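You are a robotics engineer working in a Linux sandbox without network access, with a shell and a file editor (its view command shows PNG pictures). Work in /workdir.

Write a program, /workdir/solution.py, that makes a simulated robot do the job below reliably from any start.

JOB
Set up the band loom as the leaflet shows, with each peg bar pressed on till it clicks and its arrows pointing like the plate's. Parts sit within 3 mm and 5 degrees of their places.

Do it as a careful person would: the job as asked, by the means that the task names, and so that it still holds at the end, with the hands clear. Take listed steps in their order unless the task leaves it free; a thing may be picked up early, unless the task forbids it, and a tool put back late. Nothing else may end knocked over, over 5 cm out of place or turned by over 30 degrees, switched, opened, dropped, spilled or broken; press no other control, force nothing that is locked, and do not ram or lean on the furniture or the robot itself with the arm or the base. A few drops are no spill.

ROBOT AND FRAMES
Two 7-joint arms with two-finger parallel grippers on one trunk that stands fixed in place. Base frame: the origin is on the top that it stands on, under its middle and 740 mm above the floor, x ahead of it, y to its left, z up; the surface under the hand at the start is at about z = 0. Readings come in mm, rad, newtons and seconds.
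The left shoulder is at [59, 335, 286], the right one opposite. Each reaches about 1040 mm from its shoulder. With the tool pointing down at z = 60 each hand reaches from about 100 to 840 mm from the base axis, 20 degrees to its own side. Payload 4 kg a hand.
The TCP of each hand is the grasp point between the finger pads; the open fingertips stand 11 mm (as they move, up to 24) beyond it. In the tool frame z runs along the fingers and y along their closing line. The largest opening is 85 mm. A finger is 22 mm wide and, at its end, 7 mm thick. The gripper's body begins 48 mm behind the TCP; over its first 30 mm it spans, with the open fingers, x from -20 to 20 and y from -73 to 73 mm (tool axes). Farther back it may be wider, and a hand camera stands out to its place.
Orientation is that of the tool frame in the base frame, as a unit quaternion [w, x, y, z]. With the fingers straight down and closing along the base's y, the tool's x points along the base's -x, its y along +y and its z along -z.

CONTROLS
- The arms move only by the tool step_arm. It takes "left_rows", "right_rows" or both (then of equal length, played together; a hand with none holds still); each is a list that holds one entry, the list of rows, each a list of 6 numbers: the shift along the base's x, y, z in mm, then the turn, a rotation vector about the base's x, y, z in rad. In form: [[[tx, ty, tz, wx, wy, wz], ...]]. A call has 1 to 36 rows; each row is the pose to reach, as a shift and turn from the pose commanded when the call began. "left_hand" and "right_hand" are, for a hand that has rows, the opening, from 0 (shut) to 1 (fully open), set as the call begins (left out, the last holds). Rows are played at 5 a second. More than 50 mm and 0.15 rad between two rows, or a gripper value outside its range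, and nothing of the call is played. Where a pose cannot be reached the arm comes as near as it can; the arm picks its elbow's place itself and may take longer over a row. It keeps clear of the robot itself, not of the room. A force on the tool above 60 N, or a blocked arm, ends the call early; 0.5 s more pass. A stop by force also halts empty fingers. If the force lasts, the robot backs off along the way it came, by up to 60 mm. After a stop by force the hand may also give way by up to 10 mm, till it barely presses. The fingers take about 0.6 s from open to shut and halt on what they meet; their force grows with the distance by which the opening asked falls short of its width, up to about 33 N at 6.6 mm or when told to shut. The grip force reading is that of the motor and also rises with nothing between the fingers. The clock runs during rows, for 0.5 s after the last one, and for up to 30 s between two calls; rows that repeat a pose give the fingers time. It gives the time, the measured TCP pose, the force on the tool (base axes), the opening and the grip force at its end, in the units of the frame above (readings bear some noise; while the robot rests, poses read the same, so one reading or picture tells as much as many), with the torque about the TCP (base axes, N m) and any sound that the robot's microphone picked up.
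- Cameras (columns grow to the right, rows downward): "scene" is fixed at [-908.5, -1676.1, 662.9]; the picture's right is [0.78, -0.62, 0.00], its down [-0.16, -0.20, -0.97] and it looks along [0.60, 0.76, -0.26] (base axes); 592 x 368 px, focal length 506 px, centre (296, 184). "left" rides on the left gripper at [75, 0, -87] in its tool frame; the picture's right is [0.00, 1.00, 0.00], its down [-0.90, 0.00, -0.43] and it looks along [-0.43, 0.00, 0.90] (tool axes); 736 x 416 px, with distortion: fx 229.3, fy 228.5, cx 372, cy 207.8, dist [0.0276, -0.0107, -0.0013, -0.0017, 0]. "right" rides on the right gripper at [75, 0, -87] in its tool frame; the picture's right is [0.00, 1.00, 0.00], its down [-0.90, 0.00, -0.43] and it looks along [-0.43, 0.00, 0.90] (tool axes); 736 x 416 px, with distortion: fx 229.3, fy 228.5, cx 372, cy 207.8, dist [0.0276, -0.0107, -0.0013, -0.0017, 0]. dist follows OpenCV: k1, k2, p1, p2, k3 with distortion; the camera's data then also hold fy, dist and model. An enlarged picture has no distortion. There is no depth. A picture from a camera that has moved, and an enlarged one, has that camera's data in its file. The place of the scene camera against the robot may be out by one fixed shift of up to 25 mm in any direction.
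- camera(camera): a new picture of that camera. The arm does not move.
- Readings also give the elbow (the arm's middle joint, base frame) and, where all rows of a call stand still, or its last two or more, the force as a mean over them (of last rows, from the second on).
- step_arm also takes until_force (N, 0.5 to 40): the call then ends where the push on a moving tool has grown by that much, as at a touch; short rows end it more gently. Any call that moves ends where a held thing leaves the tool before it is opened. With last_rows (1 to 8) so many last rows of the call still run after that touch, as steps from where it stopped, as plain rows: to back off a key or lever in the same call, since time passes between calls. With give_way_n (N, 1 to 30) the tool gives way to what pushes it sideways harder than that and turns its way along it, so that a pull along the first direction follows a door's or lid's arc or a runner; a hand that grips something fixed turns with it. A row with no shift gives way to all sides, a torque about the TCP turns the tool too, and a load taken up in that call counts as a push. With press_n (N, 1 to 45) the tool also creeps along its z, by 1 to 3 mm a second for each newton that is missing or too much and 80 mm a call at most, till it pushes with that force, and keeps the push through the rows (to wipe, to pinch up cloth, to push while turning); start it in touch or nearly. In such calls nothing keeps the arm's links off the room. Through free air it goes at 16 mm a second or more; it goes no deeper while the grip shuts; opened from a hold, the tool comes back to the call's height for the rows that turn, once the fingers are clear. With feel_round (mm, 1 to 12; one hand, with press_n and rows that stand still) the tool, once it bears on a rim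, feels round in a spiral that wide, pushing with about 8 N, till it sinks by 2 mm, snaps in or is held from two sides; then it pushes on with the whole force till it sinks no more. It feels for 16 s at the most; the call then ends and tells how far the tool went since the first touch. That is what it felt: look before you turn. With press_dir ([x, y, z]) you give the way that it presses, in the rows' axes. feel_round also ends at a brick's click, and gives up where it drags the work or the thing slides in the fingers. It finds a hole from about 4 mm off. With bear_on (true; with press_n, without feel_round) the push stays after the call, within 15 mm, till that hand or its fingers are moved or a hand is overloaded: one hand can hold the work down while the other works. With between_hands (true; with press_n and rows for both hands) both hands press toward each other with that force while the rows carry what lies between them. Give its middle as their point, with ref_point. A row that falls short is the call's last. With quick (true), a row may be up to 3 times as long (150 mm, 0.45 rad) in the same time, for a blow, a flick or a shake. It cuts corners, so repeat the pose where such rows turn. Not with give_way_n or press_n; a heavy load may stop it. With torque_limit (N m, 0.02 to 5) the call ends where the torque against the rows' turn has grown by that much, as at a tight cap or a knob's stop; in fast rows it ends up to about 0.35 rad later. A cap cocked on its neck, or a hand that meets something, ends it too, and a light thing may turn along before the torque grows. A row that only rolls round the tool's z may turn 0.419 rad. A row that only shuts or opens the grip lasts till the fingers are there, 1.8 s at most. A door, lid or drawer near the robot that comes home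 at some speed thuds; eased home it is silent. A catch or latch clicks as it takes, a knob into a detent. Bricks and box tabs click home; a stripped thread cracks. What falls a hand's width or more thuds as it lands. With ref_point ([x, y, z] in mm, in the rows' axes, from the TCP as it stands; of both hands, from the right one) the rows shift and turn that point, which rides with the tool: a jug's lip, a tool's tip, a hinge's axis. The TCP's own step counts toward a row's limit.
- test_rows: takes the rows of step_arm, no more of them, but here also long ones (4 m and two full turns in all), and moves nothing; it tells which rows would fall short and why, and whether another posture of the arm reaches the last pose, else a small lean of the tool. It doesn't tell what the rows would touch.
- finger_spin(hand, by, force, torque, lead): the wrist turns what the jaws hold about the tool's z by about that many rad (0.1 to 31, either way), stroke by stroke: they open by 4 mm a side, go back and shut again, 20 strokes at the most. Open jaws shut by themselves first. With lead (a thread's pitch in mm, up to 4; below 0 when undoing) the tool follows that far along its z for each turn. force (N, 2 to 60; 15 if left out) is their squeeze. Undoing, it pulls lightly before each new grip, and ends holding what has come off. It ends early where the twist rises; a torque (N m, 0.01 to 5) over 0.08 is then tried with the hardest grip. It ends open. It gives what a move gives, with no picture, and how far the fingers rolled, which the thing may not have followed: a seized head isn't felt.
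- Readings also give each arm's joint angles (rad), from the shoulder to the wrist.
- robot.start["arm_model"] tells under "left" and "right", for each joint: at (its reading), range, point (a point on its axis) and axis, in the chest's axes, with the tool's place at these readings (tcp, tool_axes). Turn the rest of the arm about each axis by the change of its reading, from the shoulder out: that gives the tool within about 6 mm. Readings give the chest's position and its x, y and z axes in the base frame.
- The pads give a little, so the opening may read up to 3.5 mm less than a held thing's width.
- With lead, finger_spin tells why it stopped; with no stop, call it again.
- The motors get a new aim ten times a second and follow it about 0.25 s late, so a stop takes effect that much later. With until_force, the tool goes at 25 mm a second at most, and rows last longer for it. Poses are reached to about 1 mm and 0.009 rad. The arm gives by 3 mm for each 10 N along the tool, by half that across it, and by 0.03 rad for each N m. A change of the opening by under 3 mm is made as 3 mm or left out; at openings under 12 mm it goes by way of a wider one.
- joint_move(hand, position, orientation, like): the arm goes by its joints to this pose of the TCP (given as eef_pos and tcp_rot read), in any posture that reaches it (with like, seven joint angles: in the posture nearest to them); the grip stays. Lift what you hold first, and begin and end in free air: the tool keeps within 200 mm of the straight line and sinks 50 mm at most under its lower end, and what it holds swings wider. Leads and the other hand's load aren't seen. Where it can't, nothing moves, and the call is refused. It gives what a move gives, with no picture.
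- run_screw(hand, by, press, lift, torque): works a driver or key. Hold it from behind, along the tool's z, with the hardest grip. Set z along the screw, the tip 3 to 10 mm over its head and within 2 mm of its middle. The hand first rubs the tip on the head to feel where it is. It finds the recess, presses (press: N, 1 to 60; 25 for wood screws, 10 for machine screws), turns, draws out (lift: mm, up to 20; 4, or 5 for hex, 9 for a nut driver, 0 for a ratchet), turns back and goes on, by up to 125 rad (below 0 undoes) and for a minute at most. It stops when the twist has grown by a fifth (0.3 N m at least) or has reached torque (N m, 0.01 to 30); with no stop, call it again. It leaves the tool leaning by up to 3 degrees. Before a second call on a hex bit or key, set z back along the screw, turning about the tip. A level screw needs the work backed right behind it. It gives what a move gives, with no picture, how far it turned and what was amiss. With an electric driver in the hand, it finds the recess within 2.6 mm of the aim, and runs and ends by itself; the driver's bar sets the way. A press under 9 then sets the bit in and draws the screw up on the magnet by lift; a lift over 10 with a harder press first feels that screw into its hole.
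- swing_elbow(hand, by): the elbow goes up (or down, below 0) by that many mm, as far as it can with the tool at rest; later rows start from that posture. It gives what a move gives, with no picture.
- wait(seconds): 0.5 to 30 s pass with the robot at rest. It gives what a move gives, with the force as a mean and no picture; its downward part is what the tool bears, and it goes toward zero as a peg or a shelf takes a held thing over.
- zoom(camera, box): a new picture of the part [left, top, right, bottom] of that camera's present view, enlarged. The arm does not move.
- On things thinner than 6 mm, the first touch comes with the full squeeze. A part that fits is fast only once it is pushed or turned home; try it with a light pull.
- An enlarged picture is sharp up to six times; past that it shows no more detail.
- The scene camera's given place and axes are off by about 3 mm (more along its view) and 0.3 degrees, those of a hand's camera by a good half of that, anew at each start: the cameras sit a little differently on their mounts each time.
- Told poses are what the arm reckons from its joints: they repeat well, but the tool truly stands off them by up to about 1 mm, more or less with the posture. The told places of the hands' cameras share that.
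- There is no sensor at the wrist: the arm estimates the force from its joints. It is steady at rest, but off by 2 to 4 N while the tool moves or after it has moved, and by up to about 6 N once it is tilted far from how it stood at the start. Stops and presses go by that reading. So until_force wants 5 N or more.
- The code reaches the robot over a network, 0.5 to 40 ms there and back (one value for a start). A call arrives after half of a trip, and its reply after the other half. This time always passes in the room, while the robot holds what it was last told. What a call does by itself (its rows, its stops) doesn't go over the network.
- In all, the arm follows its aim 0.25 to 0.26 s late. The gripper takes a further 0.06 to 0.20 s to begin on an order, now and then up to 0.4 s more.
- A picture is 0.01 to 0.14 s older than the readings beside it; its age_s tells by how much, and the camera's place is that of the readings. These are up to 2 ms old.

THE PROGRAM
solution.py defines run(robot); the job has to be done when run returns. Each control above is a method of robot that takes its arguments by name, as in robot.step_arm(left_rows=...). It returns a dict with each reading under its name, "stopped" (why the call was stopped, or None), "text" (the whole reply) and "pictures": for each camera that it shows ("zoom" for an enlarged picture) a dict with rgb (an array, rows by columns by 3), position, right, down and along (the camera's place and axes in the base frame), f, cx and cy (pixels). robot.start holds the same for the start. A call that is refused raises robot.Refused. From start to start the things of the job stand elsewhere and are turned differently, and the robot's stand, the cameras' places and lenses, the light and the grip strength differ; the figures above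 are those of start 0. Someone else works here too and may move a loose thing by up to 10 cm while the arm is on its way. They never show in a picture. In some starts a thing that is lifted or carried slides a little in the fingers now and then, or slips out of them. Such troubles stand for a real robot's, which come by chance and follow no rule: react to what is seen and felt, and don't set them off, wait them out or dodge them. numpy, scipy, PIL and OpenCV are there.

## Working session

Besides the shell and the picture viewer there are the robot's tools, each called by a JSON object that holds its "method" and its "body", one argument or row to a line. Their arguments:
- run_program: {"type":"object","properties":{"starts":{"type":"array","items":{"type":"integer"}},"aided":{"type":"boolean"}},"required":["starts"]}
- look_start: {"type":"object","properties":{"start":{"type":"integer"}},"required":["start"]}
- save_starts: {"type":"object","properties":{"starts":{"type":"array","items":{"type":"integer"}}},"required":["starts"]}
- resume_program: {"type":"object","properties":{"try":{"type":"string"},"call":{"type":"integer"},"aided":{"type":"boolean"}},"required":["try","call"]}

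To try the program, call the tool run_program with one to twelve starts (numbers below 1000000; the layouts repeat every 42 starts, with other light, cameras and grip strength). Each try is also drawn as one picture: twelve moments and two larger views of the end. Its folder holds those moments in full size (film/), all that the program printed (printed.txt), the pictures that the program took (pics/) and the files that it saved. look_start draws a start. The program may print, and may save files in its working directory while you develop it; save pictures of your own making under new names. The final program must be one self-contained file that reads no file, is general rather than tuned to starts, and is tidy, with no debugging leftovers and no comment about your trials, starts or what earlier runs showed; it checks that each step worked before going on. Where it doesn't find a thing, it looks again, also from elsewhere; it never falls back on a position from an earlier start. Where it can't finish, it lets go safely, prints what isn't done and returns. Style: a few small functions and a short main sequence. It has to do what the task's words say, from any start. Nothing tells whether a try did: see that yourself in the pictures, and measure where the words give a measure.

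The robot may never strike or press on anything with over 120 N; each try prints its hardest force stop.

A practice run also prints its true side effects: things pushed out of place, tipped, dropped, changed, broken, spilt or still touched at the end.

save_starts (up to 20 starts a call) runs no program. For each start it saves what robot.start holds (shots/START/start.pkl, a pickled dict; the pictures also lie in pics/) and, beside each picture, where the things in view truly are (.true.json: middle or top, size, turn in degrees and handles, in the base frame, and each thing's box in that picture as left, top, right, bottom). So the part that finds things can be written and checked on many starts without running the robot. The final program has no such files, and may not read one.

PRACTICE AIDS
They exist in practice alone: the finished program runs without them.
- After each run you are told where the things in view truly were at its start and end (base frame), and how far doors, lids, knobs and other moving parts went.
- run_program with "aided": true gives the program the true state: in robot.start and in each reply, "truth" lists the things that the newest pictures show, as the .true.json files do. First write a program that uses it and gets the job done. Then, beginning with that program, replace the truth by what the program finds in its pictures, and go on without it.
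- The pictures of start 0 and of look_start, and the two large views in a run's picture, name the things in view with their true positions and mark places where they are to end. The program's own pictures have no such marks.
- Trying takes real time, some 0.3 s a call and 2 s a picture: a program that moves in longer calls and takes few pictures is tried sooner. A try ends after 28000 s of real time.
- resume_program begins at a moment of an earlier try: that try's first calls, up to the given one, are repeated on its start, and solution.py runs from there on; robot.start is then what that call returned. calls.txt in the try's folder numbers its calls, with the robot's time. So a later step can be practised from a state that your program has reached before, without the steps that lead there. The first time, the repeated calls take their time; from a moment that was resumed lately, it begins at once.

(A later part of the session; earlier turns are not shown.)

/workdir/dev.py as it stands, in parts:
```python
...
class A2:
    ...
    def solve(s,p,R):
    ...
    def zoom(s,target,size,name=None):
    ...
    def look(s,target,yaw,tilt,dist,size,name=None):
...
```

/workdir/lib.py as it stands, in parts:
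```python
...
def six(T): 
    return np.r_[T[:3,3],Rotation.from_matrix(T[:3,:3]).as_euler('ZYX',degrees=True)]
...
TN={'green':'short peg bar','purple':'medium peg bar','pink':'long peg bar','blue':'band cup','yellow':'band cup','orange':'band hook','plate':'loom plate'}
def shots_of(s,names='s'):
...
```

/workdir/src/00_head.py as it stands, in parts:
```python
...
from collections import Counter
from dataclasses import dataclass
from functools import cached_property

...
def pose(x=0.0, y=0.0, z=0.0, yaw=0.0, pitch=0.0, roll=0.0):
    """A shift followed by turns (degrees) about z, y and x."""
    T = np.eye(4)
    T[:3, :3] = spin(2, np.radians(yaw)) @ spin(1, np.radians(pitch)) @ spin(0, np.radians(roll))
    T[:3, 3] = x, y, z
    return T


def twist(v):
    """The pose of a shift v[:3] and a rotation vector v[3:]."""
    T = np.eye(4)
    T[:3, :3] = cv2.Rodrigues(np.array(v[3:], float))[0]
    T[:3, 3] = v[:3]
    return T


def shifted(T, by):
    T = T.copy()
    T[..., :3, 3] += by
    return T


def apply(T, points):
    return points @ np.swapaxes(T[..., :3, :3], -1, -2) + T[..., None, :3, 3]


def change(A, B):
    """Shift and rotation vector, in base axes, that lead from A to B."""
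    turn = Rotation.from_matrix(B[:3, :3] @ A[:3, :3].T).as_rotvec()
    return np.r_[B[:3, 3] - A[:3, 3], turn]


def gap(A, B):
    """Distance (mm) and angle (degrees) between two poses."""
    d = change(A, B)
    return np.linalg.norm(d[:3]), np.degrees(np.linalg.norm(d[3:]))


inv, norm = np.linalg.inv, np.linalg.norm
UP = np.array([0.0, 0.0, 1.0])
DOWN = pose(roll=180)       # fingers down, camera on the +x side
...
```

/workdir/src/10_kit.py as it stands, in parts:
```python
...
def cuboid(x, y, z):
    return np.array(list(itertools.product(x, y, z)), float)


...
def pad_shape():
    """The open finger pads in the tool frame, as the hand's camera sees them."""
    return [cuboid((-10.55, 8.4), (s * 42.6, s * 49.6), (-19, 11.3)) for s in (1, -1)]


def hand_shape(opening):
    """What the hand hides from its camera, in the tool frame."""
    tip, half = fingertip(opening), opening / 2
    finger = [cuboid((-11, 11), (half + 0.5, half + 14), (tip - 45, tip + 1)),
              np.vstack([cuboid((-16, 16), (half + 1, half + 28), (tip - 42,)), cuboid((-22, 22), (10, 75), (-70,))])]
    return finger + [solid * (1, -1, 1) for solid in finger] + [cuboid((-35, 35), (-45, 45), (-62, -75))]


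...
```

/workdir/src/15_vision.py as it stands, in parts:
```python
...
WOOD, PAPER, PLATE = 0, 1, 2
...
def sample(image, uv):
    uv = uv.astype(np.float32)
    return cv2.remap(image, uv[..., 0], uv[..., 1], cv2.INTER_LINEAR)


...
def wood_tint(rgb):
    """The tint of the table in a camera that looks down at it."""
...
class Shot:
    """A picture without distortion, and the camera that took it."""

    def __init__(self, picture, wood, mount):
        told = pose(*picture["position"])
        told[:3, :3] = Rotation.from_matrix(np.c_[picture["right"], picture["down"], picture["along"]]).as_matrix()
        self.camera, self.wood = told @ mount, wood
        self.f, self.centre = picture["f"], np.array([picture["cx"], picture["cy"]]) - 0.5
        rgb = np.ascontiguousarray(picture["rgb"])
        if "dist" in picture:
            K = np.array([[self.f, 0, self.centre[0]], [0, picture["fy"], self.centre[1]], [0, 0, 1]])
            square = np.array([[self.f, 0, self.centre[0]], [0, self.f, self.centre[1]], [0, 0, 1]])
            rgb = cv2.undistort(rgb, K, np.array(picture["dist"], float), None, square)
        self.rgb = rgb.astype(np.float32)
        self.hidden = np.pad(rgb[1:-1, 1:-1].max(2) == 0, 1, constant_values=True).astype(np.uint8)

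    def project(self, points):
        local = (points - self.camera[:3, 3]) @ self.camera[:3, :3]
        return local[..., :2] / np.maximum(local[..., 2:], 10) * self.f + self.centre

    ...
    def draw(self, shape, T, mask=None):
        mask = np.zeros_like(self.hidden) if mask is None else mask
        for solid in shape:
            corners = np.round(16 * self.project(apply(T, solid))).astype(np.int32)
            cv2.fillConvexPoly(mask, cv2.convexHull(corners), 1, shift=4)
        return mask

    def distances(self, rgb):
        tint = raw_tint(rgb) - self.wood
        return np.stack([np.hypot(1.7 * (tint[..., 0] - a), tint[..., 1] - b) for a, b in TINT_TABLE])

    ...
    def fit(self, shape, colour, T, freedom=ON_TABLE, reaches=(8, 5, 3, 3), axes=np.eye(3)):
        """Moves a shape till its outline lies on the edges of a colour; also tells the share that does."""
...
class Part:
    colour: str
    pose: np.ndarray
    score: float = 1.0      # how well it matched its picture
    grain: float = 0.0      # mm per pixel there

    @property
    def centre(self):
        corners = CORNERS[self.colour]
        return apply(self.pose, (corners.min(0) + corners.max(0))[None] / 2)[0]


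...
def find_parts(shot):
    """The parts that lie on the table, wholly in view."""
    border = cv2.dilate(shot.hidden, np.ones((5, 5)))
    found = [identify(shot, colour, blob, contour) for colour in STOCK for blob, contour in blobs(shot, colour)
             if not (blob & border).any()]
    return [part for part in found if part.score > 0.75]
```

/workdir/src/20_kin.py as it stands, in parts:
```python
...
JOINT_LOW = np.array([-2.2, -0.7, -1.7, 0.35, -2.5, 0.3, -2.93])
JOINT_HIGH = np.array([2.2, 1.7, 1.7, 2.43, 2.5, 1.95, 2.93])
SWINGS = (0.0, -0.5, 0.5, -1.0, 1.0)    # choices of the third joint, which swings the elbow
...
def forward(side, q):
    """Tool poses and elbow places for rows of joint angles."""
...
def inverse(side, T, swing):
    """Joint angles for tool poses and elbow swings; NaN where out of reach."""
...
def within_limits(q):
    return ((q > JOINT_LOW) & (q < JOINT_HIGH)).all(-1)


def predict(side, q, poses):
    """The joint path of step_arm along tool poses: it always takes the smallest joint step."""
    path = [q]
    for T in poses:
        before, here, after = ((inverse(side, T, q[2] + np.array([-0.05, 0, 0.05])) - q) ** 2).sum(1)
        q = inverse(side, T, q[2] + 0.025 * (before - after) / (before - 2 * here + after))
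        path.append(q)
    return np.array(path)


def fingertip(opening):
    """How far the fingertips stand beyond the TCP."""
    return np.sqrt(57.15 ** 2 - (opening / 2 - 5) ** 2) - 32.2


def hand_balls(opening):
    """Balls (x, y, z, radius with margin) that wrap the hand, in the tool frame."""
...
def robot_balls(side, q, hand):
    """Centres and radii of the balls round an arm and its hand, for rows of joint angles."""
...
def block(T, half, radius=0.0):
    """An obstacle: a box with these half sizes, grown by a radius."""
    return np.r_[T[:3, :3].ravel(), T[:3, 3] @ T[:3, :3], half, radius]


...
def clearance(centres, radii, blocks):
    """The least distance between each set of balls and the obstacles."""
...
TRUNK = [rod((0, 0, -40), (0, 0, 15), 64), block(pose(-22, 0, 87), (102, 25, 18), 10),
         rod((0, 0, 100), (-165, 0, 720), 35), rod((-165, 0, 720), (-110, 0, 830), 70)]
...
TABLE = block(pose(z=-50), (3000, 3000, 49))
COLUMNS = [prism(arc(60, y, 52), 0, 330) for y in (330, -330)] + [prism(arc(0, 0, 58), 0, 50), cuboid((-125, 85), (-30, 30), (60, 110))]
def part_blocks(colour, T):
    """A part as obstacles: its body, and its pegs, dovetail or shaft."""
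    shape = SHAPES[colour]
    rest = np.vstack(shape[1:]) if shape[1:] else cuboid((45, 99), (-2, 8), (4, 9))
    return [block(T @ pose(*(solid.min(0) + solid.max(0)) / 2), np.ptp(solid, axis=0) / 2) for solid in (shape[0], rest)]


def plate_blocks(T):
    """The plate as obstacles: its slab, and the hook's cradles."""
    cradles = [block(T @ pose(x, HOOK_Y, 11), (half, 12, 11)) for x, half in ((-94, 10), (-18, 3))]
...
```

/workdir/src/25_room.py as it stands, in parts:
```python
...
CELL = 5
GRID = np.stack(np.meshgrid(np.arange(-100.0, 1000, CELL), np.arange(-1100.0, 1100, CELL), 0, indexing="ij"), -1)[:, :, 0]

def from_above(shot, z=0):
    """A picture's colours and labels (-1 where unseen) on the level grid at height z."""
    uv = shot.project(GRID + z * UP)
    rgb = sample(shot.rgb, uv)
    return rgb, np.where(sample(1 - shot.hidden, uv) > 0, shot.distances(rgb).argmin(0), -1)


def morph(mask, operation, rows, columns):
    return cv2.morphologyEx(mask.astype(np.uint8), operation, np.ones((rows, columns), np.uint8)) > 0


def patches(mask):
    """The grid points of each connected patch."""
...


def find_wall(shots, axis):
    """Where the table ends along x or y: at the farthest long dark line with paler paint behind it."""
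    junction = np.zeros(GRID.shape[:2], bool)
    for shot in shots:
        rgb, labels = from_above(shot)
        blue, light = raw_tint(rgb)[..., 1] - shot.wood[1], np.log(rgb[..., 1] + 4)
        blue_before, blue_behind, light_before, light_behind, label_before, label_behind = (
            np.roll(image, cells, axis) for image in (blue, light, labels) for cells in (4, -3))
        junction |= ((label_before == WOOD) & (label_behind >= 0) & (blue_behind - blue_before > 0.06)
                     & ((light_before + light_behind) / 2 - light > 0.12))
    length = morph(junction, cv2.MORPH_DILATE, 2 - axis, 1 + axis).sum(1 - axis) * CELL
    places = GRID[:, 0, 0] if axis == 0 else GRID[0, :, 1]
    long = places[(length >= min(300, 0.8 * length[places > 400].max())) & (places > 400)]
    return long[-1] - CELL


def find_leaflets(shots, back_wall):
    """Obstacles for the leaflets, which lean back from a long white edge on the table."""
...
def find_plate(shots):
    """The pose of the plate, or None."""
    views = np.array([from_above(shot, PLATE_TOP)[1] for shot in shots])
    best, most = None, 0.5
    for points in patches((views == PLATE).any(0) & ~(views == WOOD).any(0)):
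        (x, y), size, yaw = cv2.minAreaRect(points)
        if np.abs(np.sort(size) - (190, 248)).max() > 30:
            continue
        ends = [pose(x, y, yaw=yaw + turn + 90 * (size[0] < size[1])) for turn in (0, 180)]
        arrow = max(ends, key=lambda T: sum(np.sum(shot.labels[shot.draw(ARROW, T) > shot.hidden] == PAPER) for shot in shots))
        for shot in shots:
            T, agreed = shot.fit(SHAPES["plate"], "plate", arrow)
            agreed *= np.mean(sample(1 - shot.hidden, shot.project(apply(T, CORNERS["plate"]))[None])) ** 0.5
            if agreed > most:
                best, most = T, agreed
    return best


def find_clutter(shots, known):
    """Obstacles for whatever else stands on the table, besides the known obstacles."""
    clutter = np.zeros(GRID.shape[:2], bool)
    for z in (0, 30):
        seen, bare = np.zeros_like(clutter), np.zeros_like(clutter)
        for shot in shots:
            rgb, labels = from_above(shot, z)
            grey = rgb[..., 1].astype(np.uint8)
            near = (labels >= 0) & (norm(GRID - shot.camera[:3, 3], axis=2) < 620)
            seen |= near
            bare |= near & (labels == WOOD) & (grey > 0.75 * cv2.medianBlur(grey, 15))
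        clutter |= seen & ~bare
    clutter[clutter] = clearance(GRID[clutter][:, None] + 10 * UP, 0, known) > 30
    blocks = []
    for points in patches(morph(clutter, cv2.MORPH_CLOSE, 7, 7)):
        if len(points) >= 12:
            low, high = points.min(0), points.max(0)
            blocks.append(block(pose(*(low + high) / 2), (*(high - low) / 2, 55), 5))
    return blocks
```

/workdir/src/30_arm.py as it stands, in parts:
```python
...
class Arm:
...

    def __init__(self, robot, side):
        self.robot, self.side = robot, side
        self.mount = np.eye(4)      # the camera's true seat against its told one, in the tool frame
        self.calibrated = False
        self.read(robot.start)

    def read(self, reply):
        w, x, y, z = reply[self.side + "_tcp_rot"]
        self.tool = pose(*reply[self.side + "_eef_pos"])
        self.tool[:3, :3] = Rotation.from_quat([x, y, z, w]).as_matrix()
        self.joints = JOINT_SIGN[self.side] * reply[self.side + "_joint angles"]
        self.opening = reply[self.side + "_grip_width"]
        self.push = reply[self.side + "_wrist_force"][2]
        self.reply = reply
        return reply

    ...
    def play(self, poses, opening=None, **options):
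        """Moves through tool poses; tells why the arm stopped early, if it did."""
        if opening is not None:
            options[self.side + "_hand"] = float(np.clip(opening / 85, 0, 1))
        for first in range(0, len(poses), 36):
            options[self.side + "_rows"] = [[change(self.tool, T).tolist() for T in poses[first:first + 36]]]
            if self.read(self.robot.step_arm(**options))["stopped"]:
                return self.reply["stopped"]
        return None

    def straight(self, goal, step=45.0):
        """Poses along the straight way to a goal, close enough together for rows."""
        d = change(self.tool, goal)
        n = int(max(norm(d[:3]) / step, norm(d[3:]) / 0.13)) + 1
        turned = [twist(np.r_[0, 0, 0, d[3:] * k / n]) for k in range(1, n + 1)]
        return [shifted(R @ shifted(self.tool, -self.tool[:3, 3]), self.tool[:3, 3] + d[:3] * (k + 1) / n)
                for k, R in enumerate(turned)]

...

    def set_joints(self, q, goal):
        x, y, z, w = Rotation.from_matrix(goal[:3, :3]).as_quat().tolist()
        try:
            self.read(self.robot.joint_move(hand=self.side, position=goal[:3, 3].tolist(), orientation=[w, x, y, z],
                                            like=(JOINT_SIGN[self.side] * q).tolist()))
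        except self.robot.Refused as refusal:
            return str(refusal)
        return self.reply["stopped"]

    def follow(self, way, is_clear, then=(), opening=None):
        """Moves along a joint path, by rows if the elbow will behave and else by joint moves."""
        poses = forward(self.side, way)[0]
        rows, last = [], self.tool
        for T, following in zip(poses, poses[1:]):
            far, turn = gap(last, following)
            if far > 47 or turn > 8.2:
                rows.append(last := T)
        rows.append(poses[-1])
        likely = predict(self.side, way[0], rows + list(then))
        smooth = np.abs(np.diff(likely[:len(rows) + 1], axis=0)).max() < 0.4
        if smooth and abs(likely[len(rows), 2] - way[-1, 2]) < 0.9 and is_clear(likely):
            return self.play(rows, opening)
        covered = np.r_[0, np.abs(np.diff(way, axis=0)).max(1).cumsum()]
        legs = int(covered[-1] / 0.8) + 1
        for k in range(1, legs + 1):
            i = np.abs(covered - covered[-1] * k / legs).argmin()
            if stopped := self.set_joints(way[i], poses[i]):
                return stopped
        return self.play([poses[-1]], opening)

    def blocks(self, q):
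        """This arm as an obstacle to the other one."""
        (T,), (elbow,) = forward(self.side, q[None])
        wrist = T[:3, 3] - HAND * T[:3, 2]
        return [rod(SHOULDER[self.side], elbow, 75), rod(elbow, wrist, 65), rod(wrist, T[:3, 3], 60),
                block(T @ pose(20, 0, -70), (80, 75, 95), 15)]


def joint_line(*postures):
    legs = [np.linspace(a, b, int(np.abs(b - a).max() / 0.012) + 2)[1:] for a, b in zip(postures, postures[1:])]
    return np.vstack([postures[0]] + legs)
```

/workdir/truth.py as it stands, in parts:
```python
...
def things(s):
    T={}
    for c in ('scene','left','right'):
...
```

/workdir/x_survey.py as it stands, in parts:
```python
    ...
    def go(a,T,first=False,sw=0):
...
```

View /workdir/v/a.png

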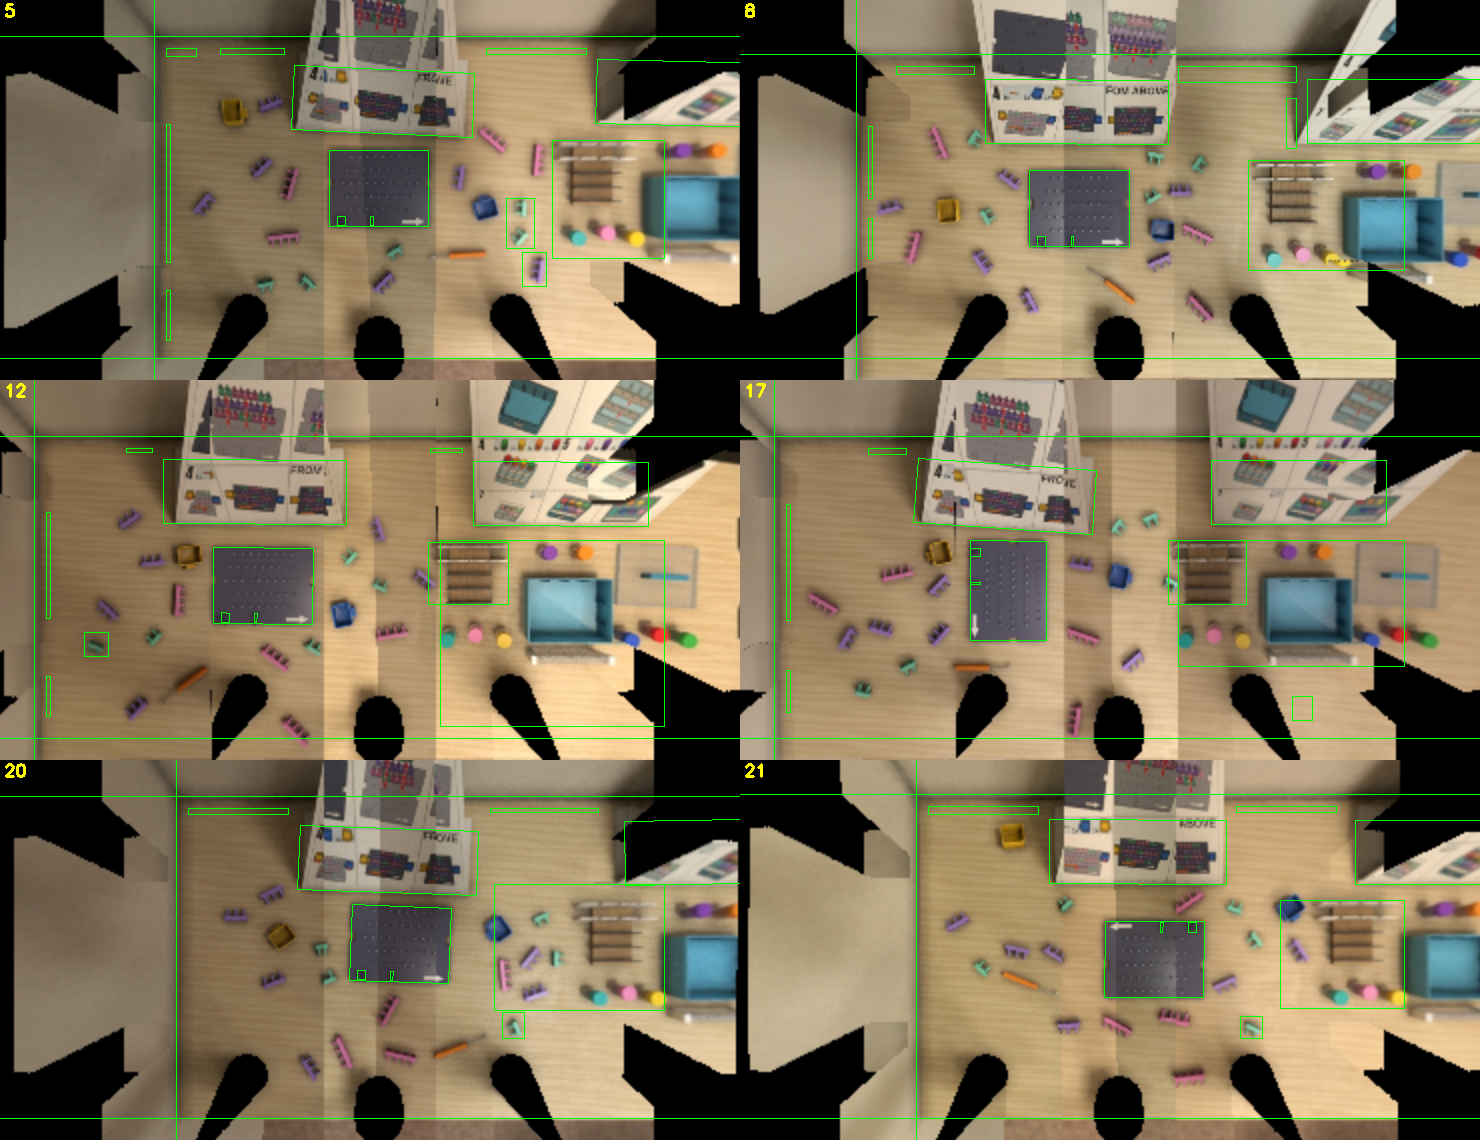

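```bash
cd /workdir && python3 - <<'E'
s=open('src/25_room.py').read()
a=s.index('def from_above');b=s.index('def morph')
s=s[:a]+'''@lru_cache(16)
def from_above(shot):
    """A picture's colours and labels (-1 where unseen) on a grid over the table."""
    uv = shot.project(GRID)
    rgb = sample(shot.rgb, uv)
    return rgb, np.where(sample(1 - shot.hidden, uv) > 0, shot.distances(rgb).argmin(0), -1)


'''+s[b:]
s=s.replace("from_above(shot, PLATE_TOP)","from_above(shot)").replace("long[-1] - CELL","long[-1] - 3 * CELL")
a=s.index('def find_clutter')
s=s[:a]+'''def find_clutter(shots, known):
    """Obstacles, strip by strip, for whatever stands on the table besides the known obstacles."""
    seen, bare = np.zeros((2,) + GRID.shape[:2], bool)
    for shot in shots:
        rgb, labels = from_above(shot)
        grey = rgb[..., 1].astype(np.uint8)
        near = (labels >= 0) & (norm(GRID - shot.camera[:3, 3], axis=2) < 620) & (GRID[..., 0] > 100)
        seen |= near
        bare |= near & (labels == WOOD) & (grey > 0.75 * cv2.medianBlur(grey, 15))
    away = np.zeros(GRID.shape[:2])
    away[seen & ~bare] = clearance(GRID[seen & ~bare][:, None] + 10 * UP, 0, known)
    index = cv2.connectedComponents((away > 10).astype(np.uint8))[1]
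    clutter = np.isin(index, np.flatnonzero(np.bincount(index[away > 28], minlength=1) >= 6))
    strip = np.arange(len(GRID))[:, None] // 6
    blocks = []
    for k in np.unique(strip[clutter.any(1)]):
        for points in patches(morph(clutter & (strip == k), cv2.MORPH_CLOSE, 7, 9)):
            blocks.append(block(pose(*(points.min(0) + points.max(0)) / 2), (*np.ptp(points, axis=0) / 2, 55), 5))
    return blocks
'''
open('src/25_room.py','w').write(s)
s=open('src/00_head.py').read()
s=s.replace("import cached_property","import cached_property, lru_cache").replace("import dataclass","import dataclass, field")
open('src/00_head.py','w').write(s)

s=open('src/15_vision.py').read()
a=s.index('    def __init__(self, picture');b=s.index('        self.f, self.centre')
s=s[:a]+'''    def __init__(self, picture, wood=None, mount=np.eye(4)):
        told = pose(*picture["position"])
        told[:3, :3] = Rotation.from_matrix(np.c_[picture["right"], picture["down"], picture["along"]]).as_matrix()
        self.camera = told @ mount
        self.wood = wood_tint(picture["rgb"]) if wood is None else wood
'''+s[b:]
s=s.replace('''    grain: float = 0.0      # mm per pixel there
''','''    grain: float = 9.0      # mm per pixel there
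    failed: list = field(default_factory=list)      # tool poses from which taking it went wrong
''')
open('src/15_vision.py','w').write(s)

s=open('src/20_kin.py').read()
a=s.index('def predict');b=s.index('def fingertip')
s=s[:a]+'''def predict(side, q, poses):
    """The joint path of step_arm along tool poses: it always takes the smallest joint step."""
    path = [q]
    for goal in poses:
        for _ in range(2):
            T = forward(side, q + np.vstack([np.zeros(7), 1e-4 * np.eye(7)]))[0]
            moves = np.concatenate([T[1:], goal[None]])
            turns = moves[:, :3, :3] @ T[0, :3, :3].T
            d = np.c_[(moves - T[0])[:, :3, 3] / 1000, (turns - turns.transpose(0, 2, 1))[:, [2, 0, 1], [1, 2, 0]] / 2]
            J = d[:7].T / 1e-4
            q = q + J.T @ np.linalg.solve(J @ J.T + 1e-5 * np.eye(6), d[7])
        path.append(q)
    return np.array(path)


'''+s[b:]
s+='''

def load_balls(colour, in_hand):
    """Balls round a part that the hand carries."""
    body = SHAPES[colour][0]
    (back, _, low), (front, half, high) = body.min(0), body.max(0)
    xs = np.linspace(back + 6, 95 if colour == "orange" else front, 6)
    balls = [(x, y, (low + high) / 2, 8) for x in xs for y in {8 - half, half - 8}]
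    balls += [(x, 0, 22, 5) for x in xs if colour in PEGS]
    return np.c_[apply(in_hand, np.array(balls)[:, :3]), np.array(balls)[:, 3]]
'''
open('src/20_kin.py','w').write(s)

s=open('src/30_arm.py').read()
a=s.index('    def __init__');b=s.index('    def read')
s=s[:a]+'''    def __init__(self, robot, side):
        self.robot, self.side = robot, side
        self.read(robot.start)
        self.aim = self.tool        # the pose last commanded, from which rows count
        self.first = Shot(robot.start["pictures"][side], np.zeros(2))
        self.eye = inv(self.tool) @ self.first.camera
        self.mount, self.wood = np.eye(4), None
        self.load, self.in_hand = None, None    # the part in the fingers and its pose in the tool frame

'''+s[b:]
s=s.replace('''            options[self.side + "_rows"] = [[change(self.tool, T).tolist() for T in poses[first:first + 36]]]
            if self.read(self.robot.step_arm(**options))["stopped"]:
                return self.reply["stopped"]
        return None
''','''            rows = poses[first:first + 36]
            options[self.side + "_rows"] = [[change(self.aim, T).tolist() for T in rows]]
            stopped = self.read(self.robot.step_arm(**options))["stopped"]
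            far, turn = gap(self.tool, rows[-1])
            self.aim = self.tool if stopped or "press_n" in options or far > 3 or turn > 1.5 else rows[-1]
            if stopped:
                return stopped
        return None
''')
a=s.index('    def straight');b=s.index('    def set_joints')
s=s[:a]+'''    def line(self, goal, opening=None, step=40.0, **options):
        return self.play(straight(self.aim, goal, step), opening, **options)

    def grip(self, opening):
        """Sets the fingers, with the tool at rest."""
        return self.play([self.aim] * 2, opening)

'''+s[b:]
s=s.replace('''            return str(refusal)
''','''            return str(refusal)
        self.aim = self.tool
''')
s=s.replace("rows, last = [], self.tool","rows, last = [], self.aim")
s=s.replace('''        if smooth and abs(likely[len(rows), 2] - way[-1, 2]) < 0.9 and is_clear(likely):
''','''        if smooth and is_clear(likely[:len(rows) + 1], likely[len(rows):]):
''')
s=s.replace('''    def blocks(self, q):''','''    def look(self, at=None, span=75.0):
        """A wide picture, or an enlarged one that shows at least this span round a point."""
        if at is None:
            picture = self.read(self.robot.camera(camera=self.side))["pictures"][self.side]
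        else:
            size = np.array(self.first.hidden.shape[::-1])
            local = apply(inv(self.tool @ self.eye), at[None])[0]
            half = size / size[1] * np.clip(span * self.first.f / local[2], 40, size[1] / 2)
            middle = np.clip(local[:2] / local[2] * self.first.f + self.first.centre, half, size - half)
            box = np.r_[middle - half, middle + half].round().astype(int).tolist()
            picture = self.read(self.robot.zoom(camera=self.side, box=box))["pictures"]["zoom"]
        if self.wood is None:
            self.calibrate(Shot(picture))
        shot = Shot(picture, self.wood, self.mount)
        shot.draw(hand_shape(self.opening), self.tool, shot.hidden)
        shot.draw(COLUMNS, np.eye(4), shot.hidden)
        return shot

    def calibrate(self, shot):
        """Learns the table's tint, and from the open finger pads where the camera truly sits."""
        outer = [cuboid((4, 14), (s * 47.6, s * 72), (-50, 17)) for s in (1, -1)]
        roots = [cuboid((-15, 15), (s * 39, s * 72), (-50, -18)) for s in (1, -1)]
        shot.draw(outer + roots, self.tool, shot.hidden)
        pads, agreed = shot.fit(pad_shape(), "dark", self.tool, (5, 5, 5, 1e-4, 1e-4, 1e-4), (10, 6, 4, 3, 3))
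        if agreed > 0.6:
            self.mount = inv(shot.camera) @ shifted(shot.camera, (self.tool - pads)[:3, 3])
            self.wood = shot.wood

    def blocks(self, q):''')
s=s.replace('''def joint_line''','''def straight(start, goal, step=40.0):
    """Poses along the straight way to a goal, close enough together for rows."""
    d = change(start, goal)
    n = int(max(norm(d[:3]) / step, norm(d[3:]) / 0.13)) + 1
    return [twist(np.r_[start[:3, 3], 0, 0, 0] + d * k / n) @ shifted(start, -start[:3, 3]) for k in range(1, n + 1)]


def joint_line''')
open('src/30_arm.py','w').write(s)
E
cat > src/40_table.py <<'E'

# ---------------------------------------------------------------- what is where

class Table:
    """All that is known about the things on the table."""

    def __init__(self):
        self.room, self.clutter = [], []    # obstacles
        self.left_wall = None
        self.plate = None
        self.loose = []
        self.filled = []                    # slots that hold their part

    def obstacles(self, but=None):
        blocks = TRUNK + [TABLE] + self.room + self.clutter
        blocks += [b for part in self.loose if part is not but for b in part_blocks(part.colour, part.pose)]
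        if self.plate is not None:
            blocks += plate_blocks(self.plate)
            blocks += [b for slot in self.filled for b in part_blocks(slot.colour, self.plate @ slot.place)]
        return blocks

    def missing(self):
        return STOCK - Counter(thing.colour for thing in self.loose + self.filled)

    def near(self, colour, place, within):
        """The loose part of a colour that lies nearest to a place."""
        parts = [part for part in self.loose if part.colour == colour and norm(part.centre - place) < within]
        return min(parts, key=lambda part: norm(part.centre - place), default=None)

    def note(self, shot):
        """Takes in the loose parts that a picture shows, and forgets those that it shows to be gone."""
        for slot in self.filled:
            shot.draw(SHAPES[slot.colour], self.plate @ slot.place, shot.hidden)
        seen = []
        for found in find_parts(shot):
            part = self.near(found.colour, found.centre, 22)
            if part is None:
                self.loose.append(part := found)
            elif found.grain < max(1.2 * part.grain, 0.5):
                part.pose, part.score, part.grain = found.pose, found.score, found.grain
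            seen.append(part)
        for part in [part for part in self.loose if part not in seen]:
            there = shot.draw(SHAPES[part.colour], part.pose) > 0
            if there.sum() > 200 and np.mean((shot.labels[there] == WOOD) & (shot.hidden[there] == 0)) > 0.7:
                self.loose.remove(part)
        return seen
E
cat > src/50_plan.py <<'E'

# ---------------------------------------------------------------- planning

HOVER = 60.0        # how far from a grip or a place the hand stops to look
FLIP = 65           # turned this far, a lying bar drops onto its underside when let go
TIP_GAP = 2.0       # between the fingertips and what a part stands on


@dataclass(eq=False)
class Grip:
    tool: np.ndarray    # in the part's frame
    width: float
    opening: float      # before the grip and after it
    cost: float = 0.0


@dataclass(eq=False)
class Move:
    """A part is taken with a grip, let go at a pose, and then rests at a pose."""
    arm: Arm
    grip: Grip
    release: np.ndarray
    rest: np.ndarray
    cost: float


def is_upright(part):
    return part.pose[2, 2] > 0.9


def pinch(part, frame, width, tilt, play=14, aside=0.0, tip_z=None):
    """Two grips, one for each camera side, along the y of a level frame and leaning toward its x."""
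    lean = np.radians(tilt)
    tip_z = TIP_GAP + 11 * abs(np.sin(lean)) if tip_z is None else tip_z
    tips = frame @ pose(aside, 0, tip_z, pitch=tilt)
    return [Grip(inv(part.pose) @ tips @ pose(z=fingertip(width), yaw=yaw) @ DOWN, width, min(width + play, 85), abs(lean))
            for yaw in (0, 180)]


def placing_grips(part):
    """Upright grips from above, with which a part can go straight to its slot."""
    if not is_upright(part):
        return []
    if part.colour in PEGS:
        return pinch(part, part.pose, 16, 0, tip_z=3.0)
    if part.colour == "orange":
        return pinch(part, part.pose, 12, 0)
    return pinch(part, part.pose, 54, 0, tip_z=10.0)[:1]


def lying_frame(part):
    """A level frame on the edge over which a lying bar stands up, with x toward its pegs."""
    pegs, across = part.pose[:3, 2], part.pose[:3, 1]
    edge = part.pose[:3, 3] - 8 * across * np.sign(across[2])
    return pose(*edge[:2], yaw=np.degrees(np.arctan2(pegs[1], pegs[0])))


def flipping_grips(part):
    """Grips on the ends of a lying bar, as deep as the table allows before and after the flip."""
    grips = []
    for tilt in (10, 20, 30, 40):
        a, b = np.radians([tilt, FLIP - tilt])
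        back, aside = np.linalg.solve([[np.cos(a), -np.sin(a)], [np.cos(b), np.sin(b)]], TIP_GAP + 11 * np.sin([a, b]))
        for grip in pinch(part, lying_frame(part), 20 * PEGS[part.colour] - 1, tilt, 12,
                          back * np.sin(a) + aside * np.cos(a), back * np.cos(a) - aside * np.sin(a)):
            grip.cost = abs(tilt - 28) / 25
            grips.append(grip)
    return grips


def shifting_grips(part):
    """Any grips that will do to carry a part to a better spot."""
    centre = pose(*part.centre[:2], yaw=np.degrees(np.arctan2(part.pose[1, 0], part.pose[0, 0])))
    if part.colour == "orange":
        choices = [(centre @ pose(x), 12, 0) for x in (15, -15, 33, -33)]
    elif part.colour not in PEGS:
        choices = [(part.pose, 54, 0), (part.pose @ pose(yaw=90), 44, 13)]
    elif is_upright(part):
        choices = [(centre, 16, 0)]
    else:
        choices = [(centre, 26, 0), (lying_frame(part) @ pose(4.5), 20 * PEGS[part.colour] - 1, 0)]
    return [grip for frame, width, z in choices for tilt in (0, 15, -15, 30, -30, 42, -42)
            for grip in pinch(part, frame @ pose(z=z), width, tilt, 12)]


def approach(tool, shares=(1, 0.7, 0.45, 0.25, 0.1, 0)):
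    """Poses from the hover down to a tool pose, or to each of several."""
    back = UP - tool[..., :3, 2]
    back *= HOVER / norm(back, axis=-1, keepdims=True)
    return np.stack([shifted(tool, share * back) for share in shares], -3)


def effort(start, postures):
    """How much it costs to go to these postures; infinite where one can't be held."""
    slack = np.minimum(postures - JOINT_LOW, JOINT_HIGH - postures).min(-1)
    cost = 0.5 * norm(postures - start, axis=-1) + 0.5 * np.abs(postures[..., 2]) + 4 * np.maximum(0.2 - slack, 0)
    return np.where(slack > 0, cost, np.inf)


def stances(side, start, tools, opening, blocks, margin=1.5):
    """Yields cost, index and hover posture of the tool poses that the arm can go down to, cheapest first."""
    ends = inverse(side, approach(tools, (1, 0))[:, None], np.array(SWINGS)[:, None])
    costs = np.where(within_limits(ends[:, :, 1]), effort(start, ends[:, :, 0]), np.inf)
    hand = hand_balls(opening)
    for k in np.argsort(costs.min(1)):
        if np.isinf(costs[k].min()):
            return
        line = approach(tools[k])
        if (clearance(apply(line, hand[:, :3]), hand[:, 3], blocks) < [8] + [margin] * 5).any():
            continue
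        for j in np.argsort(costs[k])[:np.isfinite(costs[k]).sum()]:
            if clearance(*robot_balls(side, ends[k, j], hand[-1:]), blocks).min() > 10:
                yield costs[k, j], k, ends[k, j, 0]
                break


def free_spots(table, part, count=14):
    """Bare places on the table, those between a part and the plate first."""
    spots = np.array([(x, table.plate[1, 3] + y, 25) for x in range(130, 620, 30) for y in range(-480, 500, 30)])
    room = np.ptp(CORNERS[part.colour][:, 0]) / 2 + (75 if part.colour == "orange" else 28)
    blocks = [b for b in table.obstacles(part) if b is not TABLE]
    blocks += [b for slot in LEAFLET[-1] for b in part_blocks(slot.colour, table.plate @ slot.place)]
    spots = spots[(clearance(spots[:, None], 0, blocks) > room) & (clearance(spots[:, None], 0, TRUNK + table.room) > 90)]
    cost = norm(spots - table.plate[:3, 3], axis=1) + 0.5 * norm(spots - part.centre, axis=1)
    chosen = []
    for spot in spots[np.argsort(cost)]:
        if len(chosen) < count and all(norm(spot - other) > 50 for other in chosen):
            chosen.append(spot)
    return [pose(x, y, yaw=yaw) for x, y, _ in chosen for yaw in range(0, 360, 30)]


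def table_goals(table, part, flip):
    """Pairs of poses, at the release and at rest, that put a part on a free spot."""
    if flip:
        on_edge = inv(lying_frame(part)) @ part.pose
        release, rest = (pose(8, z=z, pitch=-turn) @ on_edge for turn, z in ((FLIP, 1), (90, 0)))
    else:
        rest = shifted(part.pose, -part.centre * (1, 1, 0))
        release = shifted(rest, UP)
    return [(spot @ release, spot @ rest) for spot in free_spots(table, part)]


def moves(arms, table, part, grips, goals, slot=None):
    """The ways to take a part to one of the goals, cheapest first: one for each arm and grip."""
    blocks, found = table.obstacles(part), []
    for arm, grip in itertools.product(arms, grips if goals else ()):
        tool = part.pose @ grip.tool
        for cost, _, posture in stances(arm.side, arm.joints, tool[None], grip.opening, blocks + other_arm(arms, arm)):
            cost += grip.cost + 3 * sum(max(gap(tool, failed)) < 8 for failed in part.failed)
            found.append((cost, arm, grip, posture))
    waiting = []
    for cost, arm, grip, posture in sorted(found, key=lambda pick: pick[0]):
        while waiting and waiting[0].cost < cost + 1:
            yield waiting.pop(0)
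        tools = np.array([release for release, _ in goals]) @ grip.tool
        ways = stances(arm.side, posture, tools, release_opening(grip, slot), blocks + other_arm(arms, arm), 0.0 if slot else 1.5)
        waiting += [Move(arm, grip, *goals[k], cost + more + k / 150) for more, k, _ in itertools.islice(ways, 2)]
        waiting.sort(key=lambda move: move.cost)
    yield from waiting


def release_opening(grip, slot):
    """Among the rows of pegs the fingers may only just let go."""
    return grip.width + 4 if slot else grip.opening


def parked(side):
    """The posture in which an arm waits."""
    left = 1 if side == "left" else -1
    return inverse(side, pose(300, 330 * left, 400, yaw=-90 * left) @ DOWN, 0.0)


def other_arm(arms, arm):
    other = arms[arms[0] is arm]
    return other.blocks(parked(other.side))


def plan(arms, table, part, slot, depth=2):
    """The first of at most depth + 1 moves that bring a part to its slot, or None."""
    goal = table.plate @ slot.place
    direct = next(moves(arms, table, part, placing_grips(part), [(goal, goal)], slot), None)
    if direct or depth == 0:
        return direct
    kinds = [] if is_upright(part) else [(flipping_grips, True)]
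    for grips, flip in kinds + [(shifting_grips, False)] * (depth > 1 or not kinds):
        for move in itertools.islice(moves(arms, table, part, grips(part), table_goals(table, part, flip)), 8):
            before, part.pose = part.pose, move.rest
            rest_of_it = plan(arms, table, part, slot, 0 if is_upright(part) else depth - 1)
            part.pose = before
            if rest_of_it:
                return move
    return None
E
cat > t_plan.py <<'E'
from lib import *
from truth import things
import sys,json
class FakeArm(Arm):
    def __init__(s,side):s.side=side;s.joints=parked(side)
COL={v:k for k,v in TN.items() if k not in('blue','yellow')}
def world(s):
    T=things(s);tb=Table();pl=[t for t in T if 'plate' in t['name']][0]
    tb.plate=pose(*pl['centre'][:2],yaw=pl['yaw']);cups=sorted([t for t in T if 'cup' in t['name']],key=lambda t:t['centre'][1])
    for t in T:
        P=pose(*t['centre'][:2],yaw=t['yaw'])
        if 'bar' in t['name']:tb.loose.append(Part(COL[t['name']],P@LYING[0] if t['tilt'] else P))
        if 'hook' in t['name']:tb.loose.append(Part('orange',P@pose(-27,-1)))
    for t,c in zip(cups,('blue','yellow')):tb.loose.append(Part(c,pose(*t['centre'][:2],yaw=t['yaw']+180)@pose(-5)))
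    return tb
if __name__=='__main__':
  for s in (5,8,12,17,20,21):
    shots,T=shots_of(s);tb=world(s)
    wx,wy=find_wall(shots,0),find_wall(shots,1)
    tb.room=[block(pose(wx+500),(500,3000,2000)),block(pose(0,wy+500),(3000,500,2000))]+find_leaflets(shots,wx)
    arms=[FakeArm('left'),FakeArm('right')];out=[];t0=time.time()
    for part in tb.loose:
        slot=[sl for st in LEAFLET for sl in st if sl.colour==part.colour][0]
        t=time.time();m=plan(arms,tb,part,slot)
        if m is None:out.append('\n  NONE %s %s'%(part.colour,six(part.pose).round()));continue
        kind='D' if m.rest is m.release else 'F' if m.rest[2,2]>.9 and not is_upright(part) else 'S'
        out.append('%s%s%s%.1f/%.1f'%(part.colour[:2],m.arm.side[0],kind,m.cost,time.time()-t))
    print(s,' '.join(out))
E
python3 t_plan.py
```

```text
5 
  NONE orange [ 214. -221.    0.   94.    0.    0.] grlF2.9/0.0 pirF3.3/0.0 grrF3.1/0.0 pulF2.6/0.1 purS3.4/0.2 pulS1.8/0.1 pirF2.8/0.1 grrF2.8/0.0 pilF3.1/0.1 pulS1.8/0.1 
  NONE purple [342. 440.   8. -39.   0.  90.] pulF2.2/0.0 blrD2.3/0.0 yelD1.0/0.0
8 
  NONE orange [122.  -0.   0.  54.   0.   0.] grlF2.5/0.0 pilF3.0/0.0 grrF4.3/0.1 
  NONE purple [206. -97.   8. -65.   0.  90.] purF2.8/0.1 pulF3.9/0.1 pilF2.5/0.0 grlF2.6/0.1 pilF2.6/0.1 
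  NONE purple [ 102.  216.    8. -152.    0.   90.] pulS1.2/0.1 purF3.3/0.1 blrD1.7/0.0 
  NONE yellow [322. 419.   0.  95.   0.   0.]
12 grlF2.1/0.0 pilF2.4/0.0 grrF2.5/0.1 purF2.3/0.0 pulF3.2/0.1 pulF3.3/0.1 pirF3.0/0.1 grrF2.7/0.1 pilS1.2/0.1 pulF2.3/0.0 pulF3.3/0.0 grlF3.1/0.0 pilF3.0/0.0 bllD2.9/0.0 yelD2.7/0.0
17 orlS2.5/0.1 grlF2.6/0.0 pirF2.8/0.1 grrF2.7/0.0 pulF2.9/0.1 pulS1.4/0.1 pulF2.6/0.0 
  NONE pink [  3.  97.   8. 172.   0.  90.] grrF2.8/0.1 pilF4.0/0.1 pulF3.4/0.0 pulS2.0/0.2 pulF4.3/0.1 
  NONE blue [ 356.   -0.    0. -102.    0.    0.] yelD3.2/0.0
20 orlD1.9/0.0 grrF3.1/0.1 pirF3.6/0.0 grrS2.2/0.1 purF3.0/0.0 purS2.3/0.2 pulF2.9/0.0 pirF3.2/0.1 grrF3.8/0.1 pulF3.0/0.1 pulF2.6/0.1 grlF2.4/0.1 grrF2.9/0.1 blrD1.2/0.0 yelD2.3/0.0
21 orrS3.0/0.1 grrF2.4/0.0 pilF3.0/0.1 
  NONE green [ 187. -334.    8. -117.    0.   90.] purS1.8/0.2 
  NONE purple [ 297. -262.    8.  -67.    0.   90.] 
  NONE purple [431. 396.   8. 120.   0.  90.] 
  NONE pink [  68. -173.    8.  -83.    0.   90.] grlF3.4/0.0 purF2.9/0.0 purF2.1/0.0 
  NONE purple [ 378.  252.    8. -102.   -0.   90.] grlF2.2/0.0 blrD2.6/0.0 
  NONE yellow [644. 263.   0.   6.   0.   0.]
```

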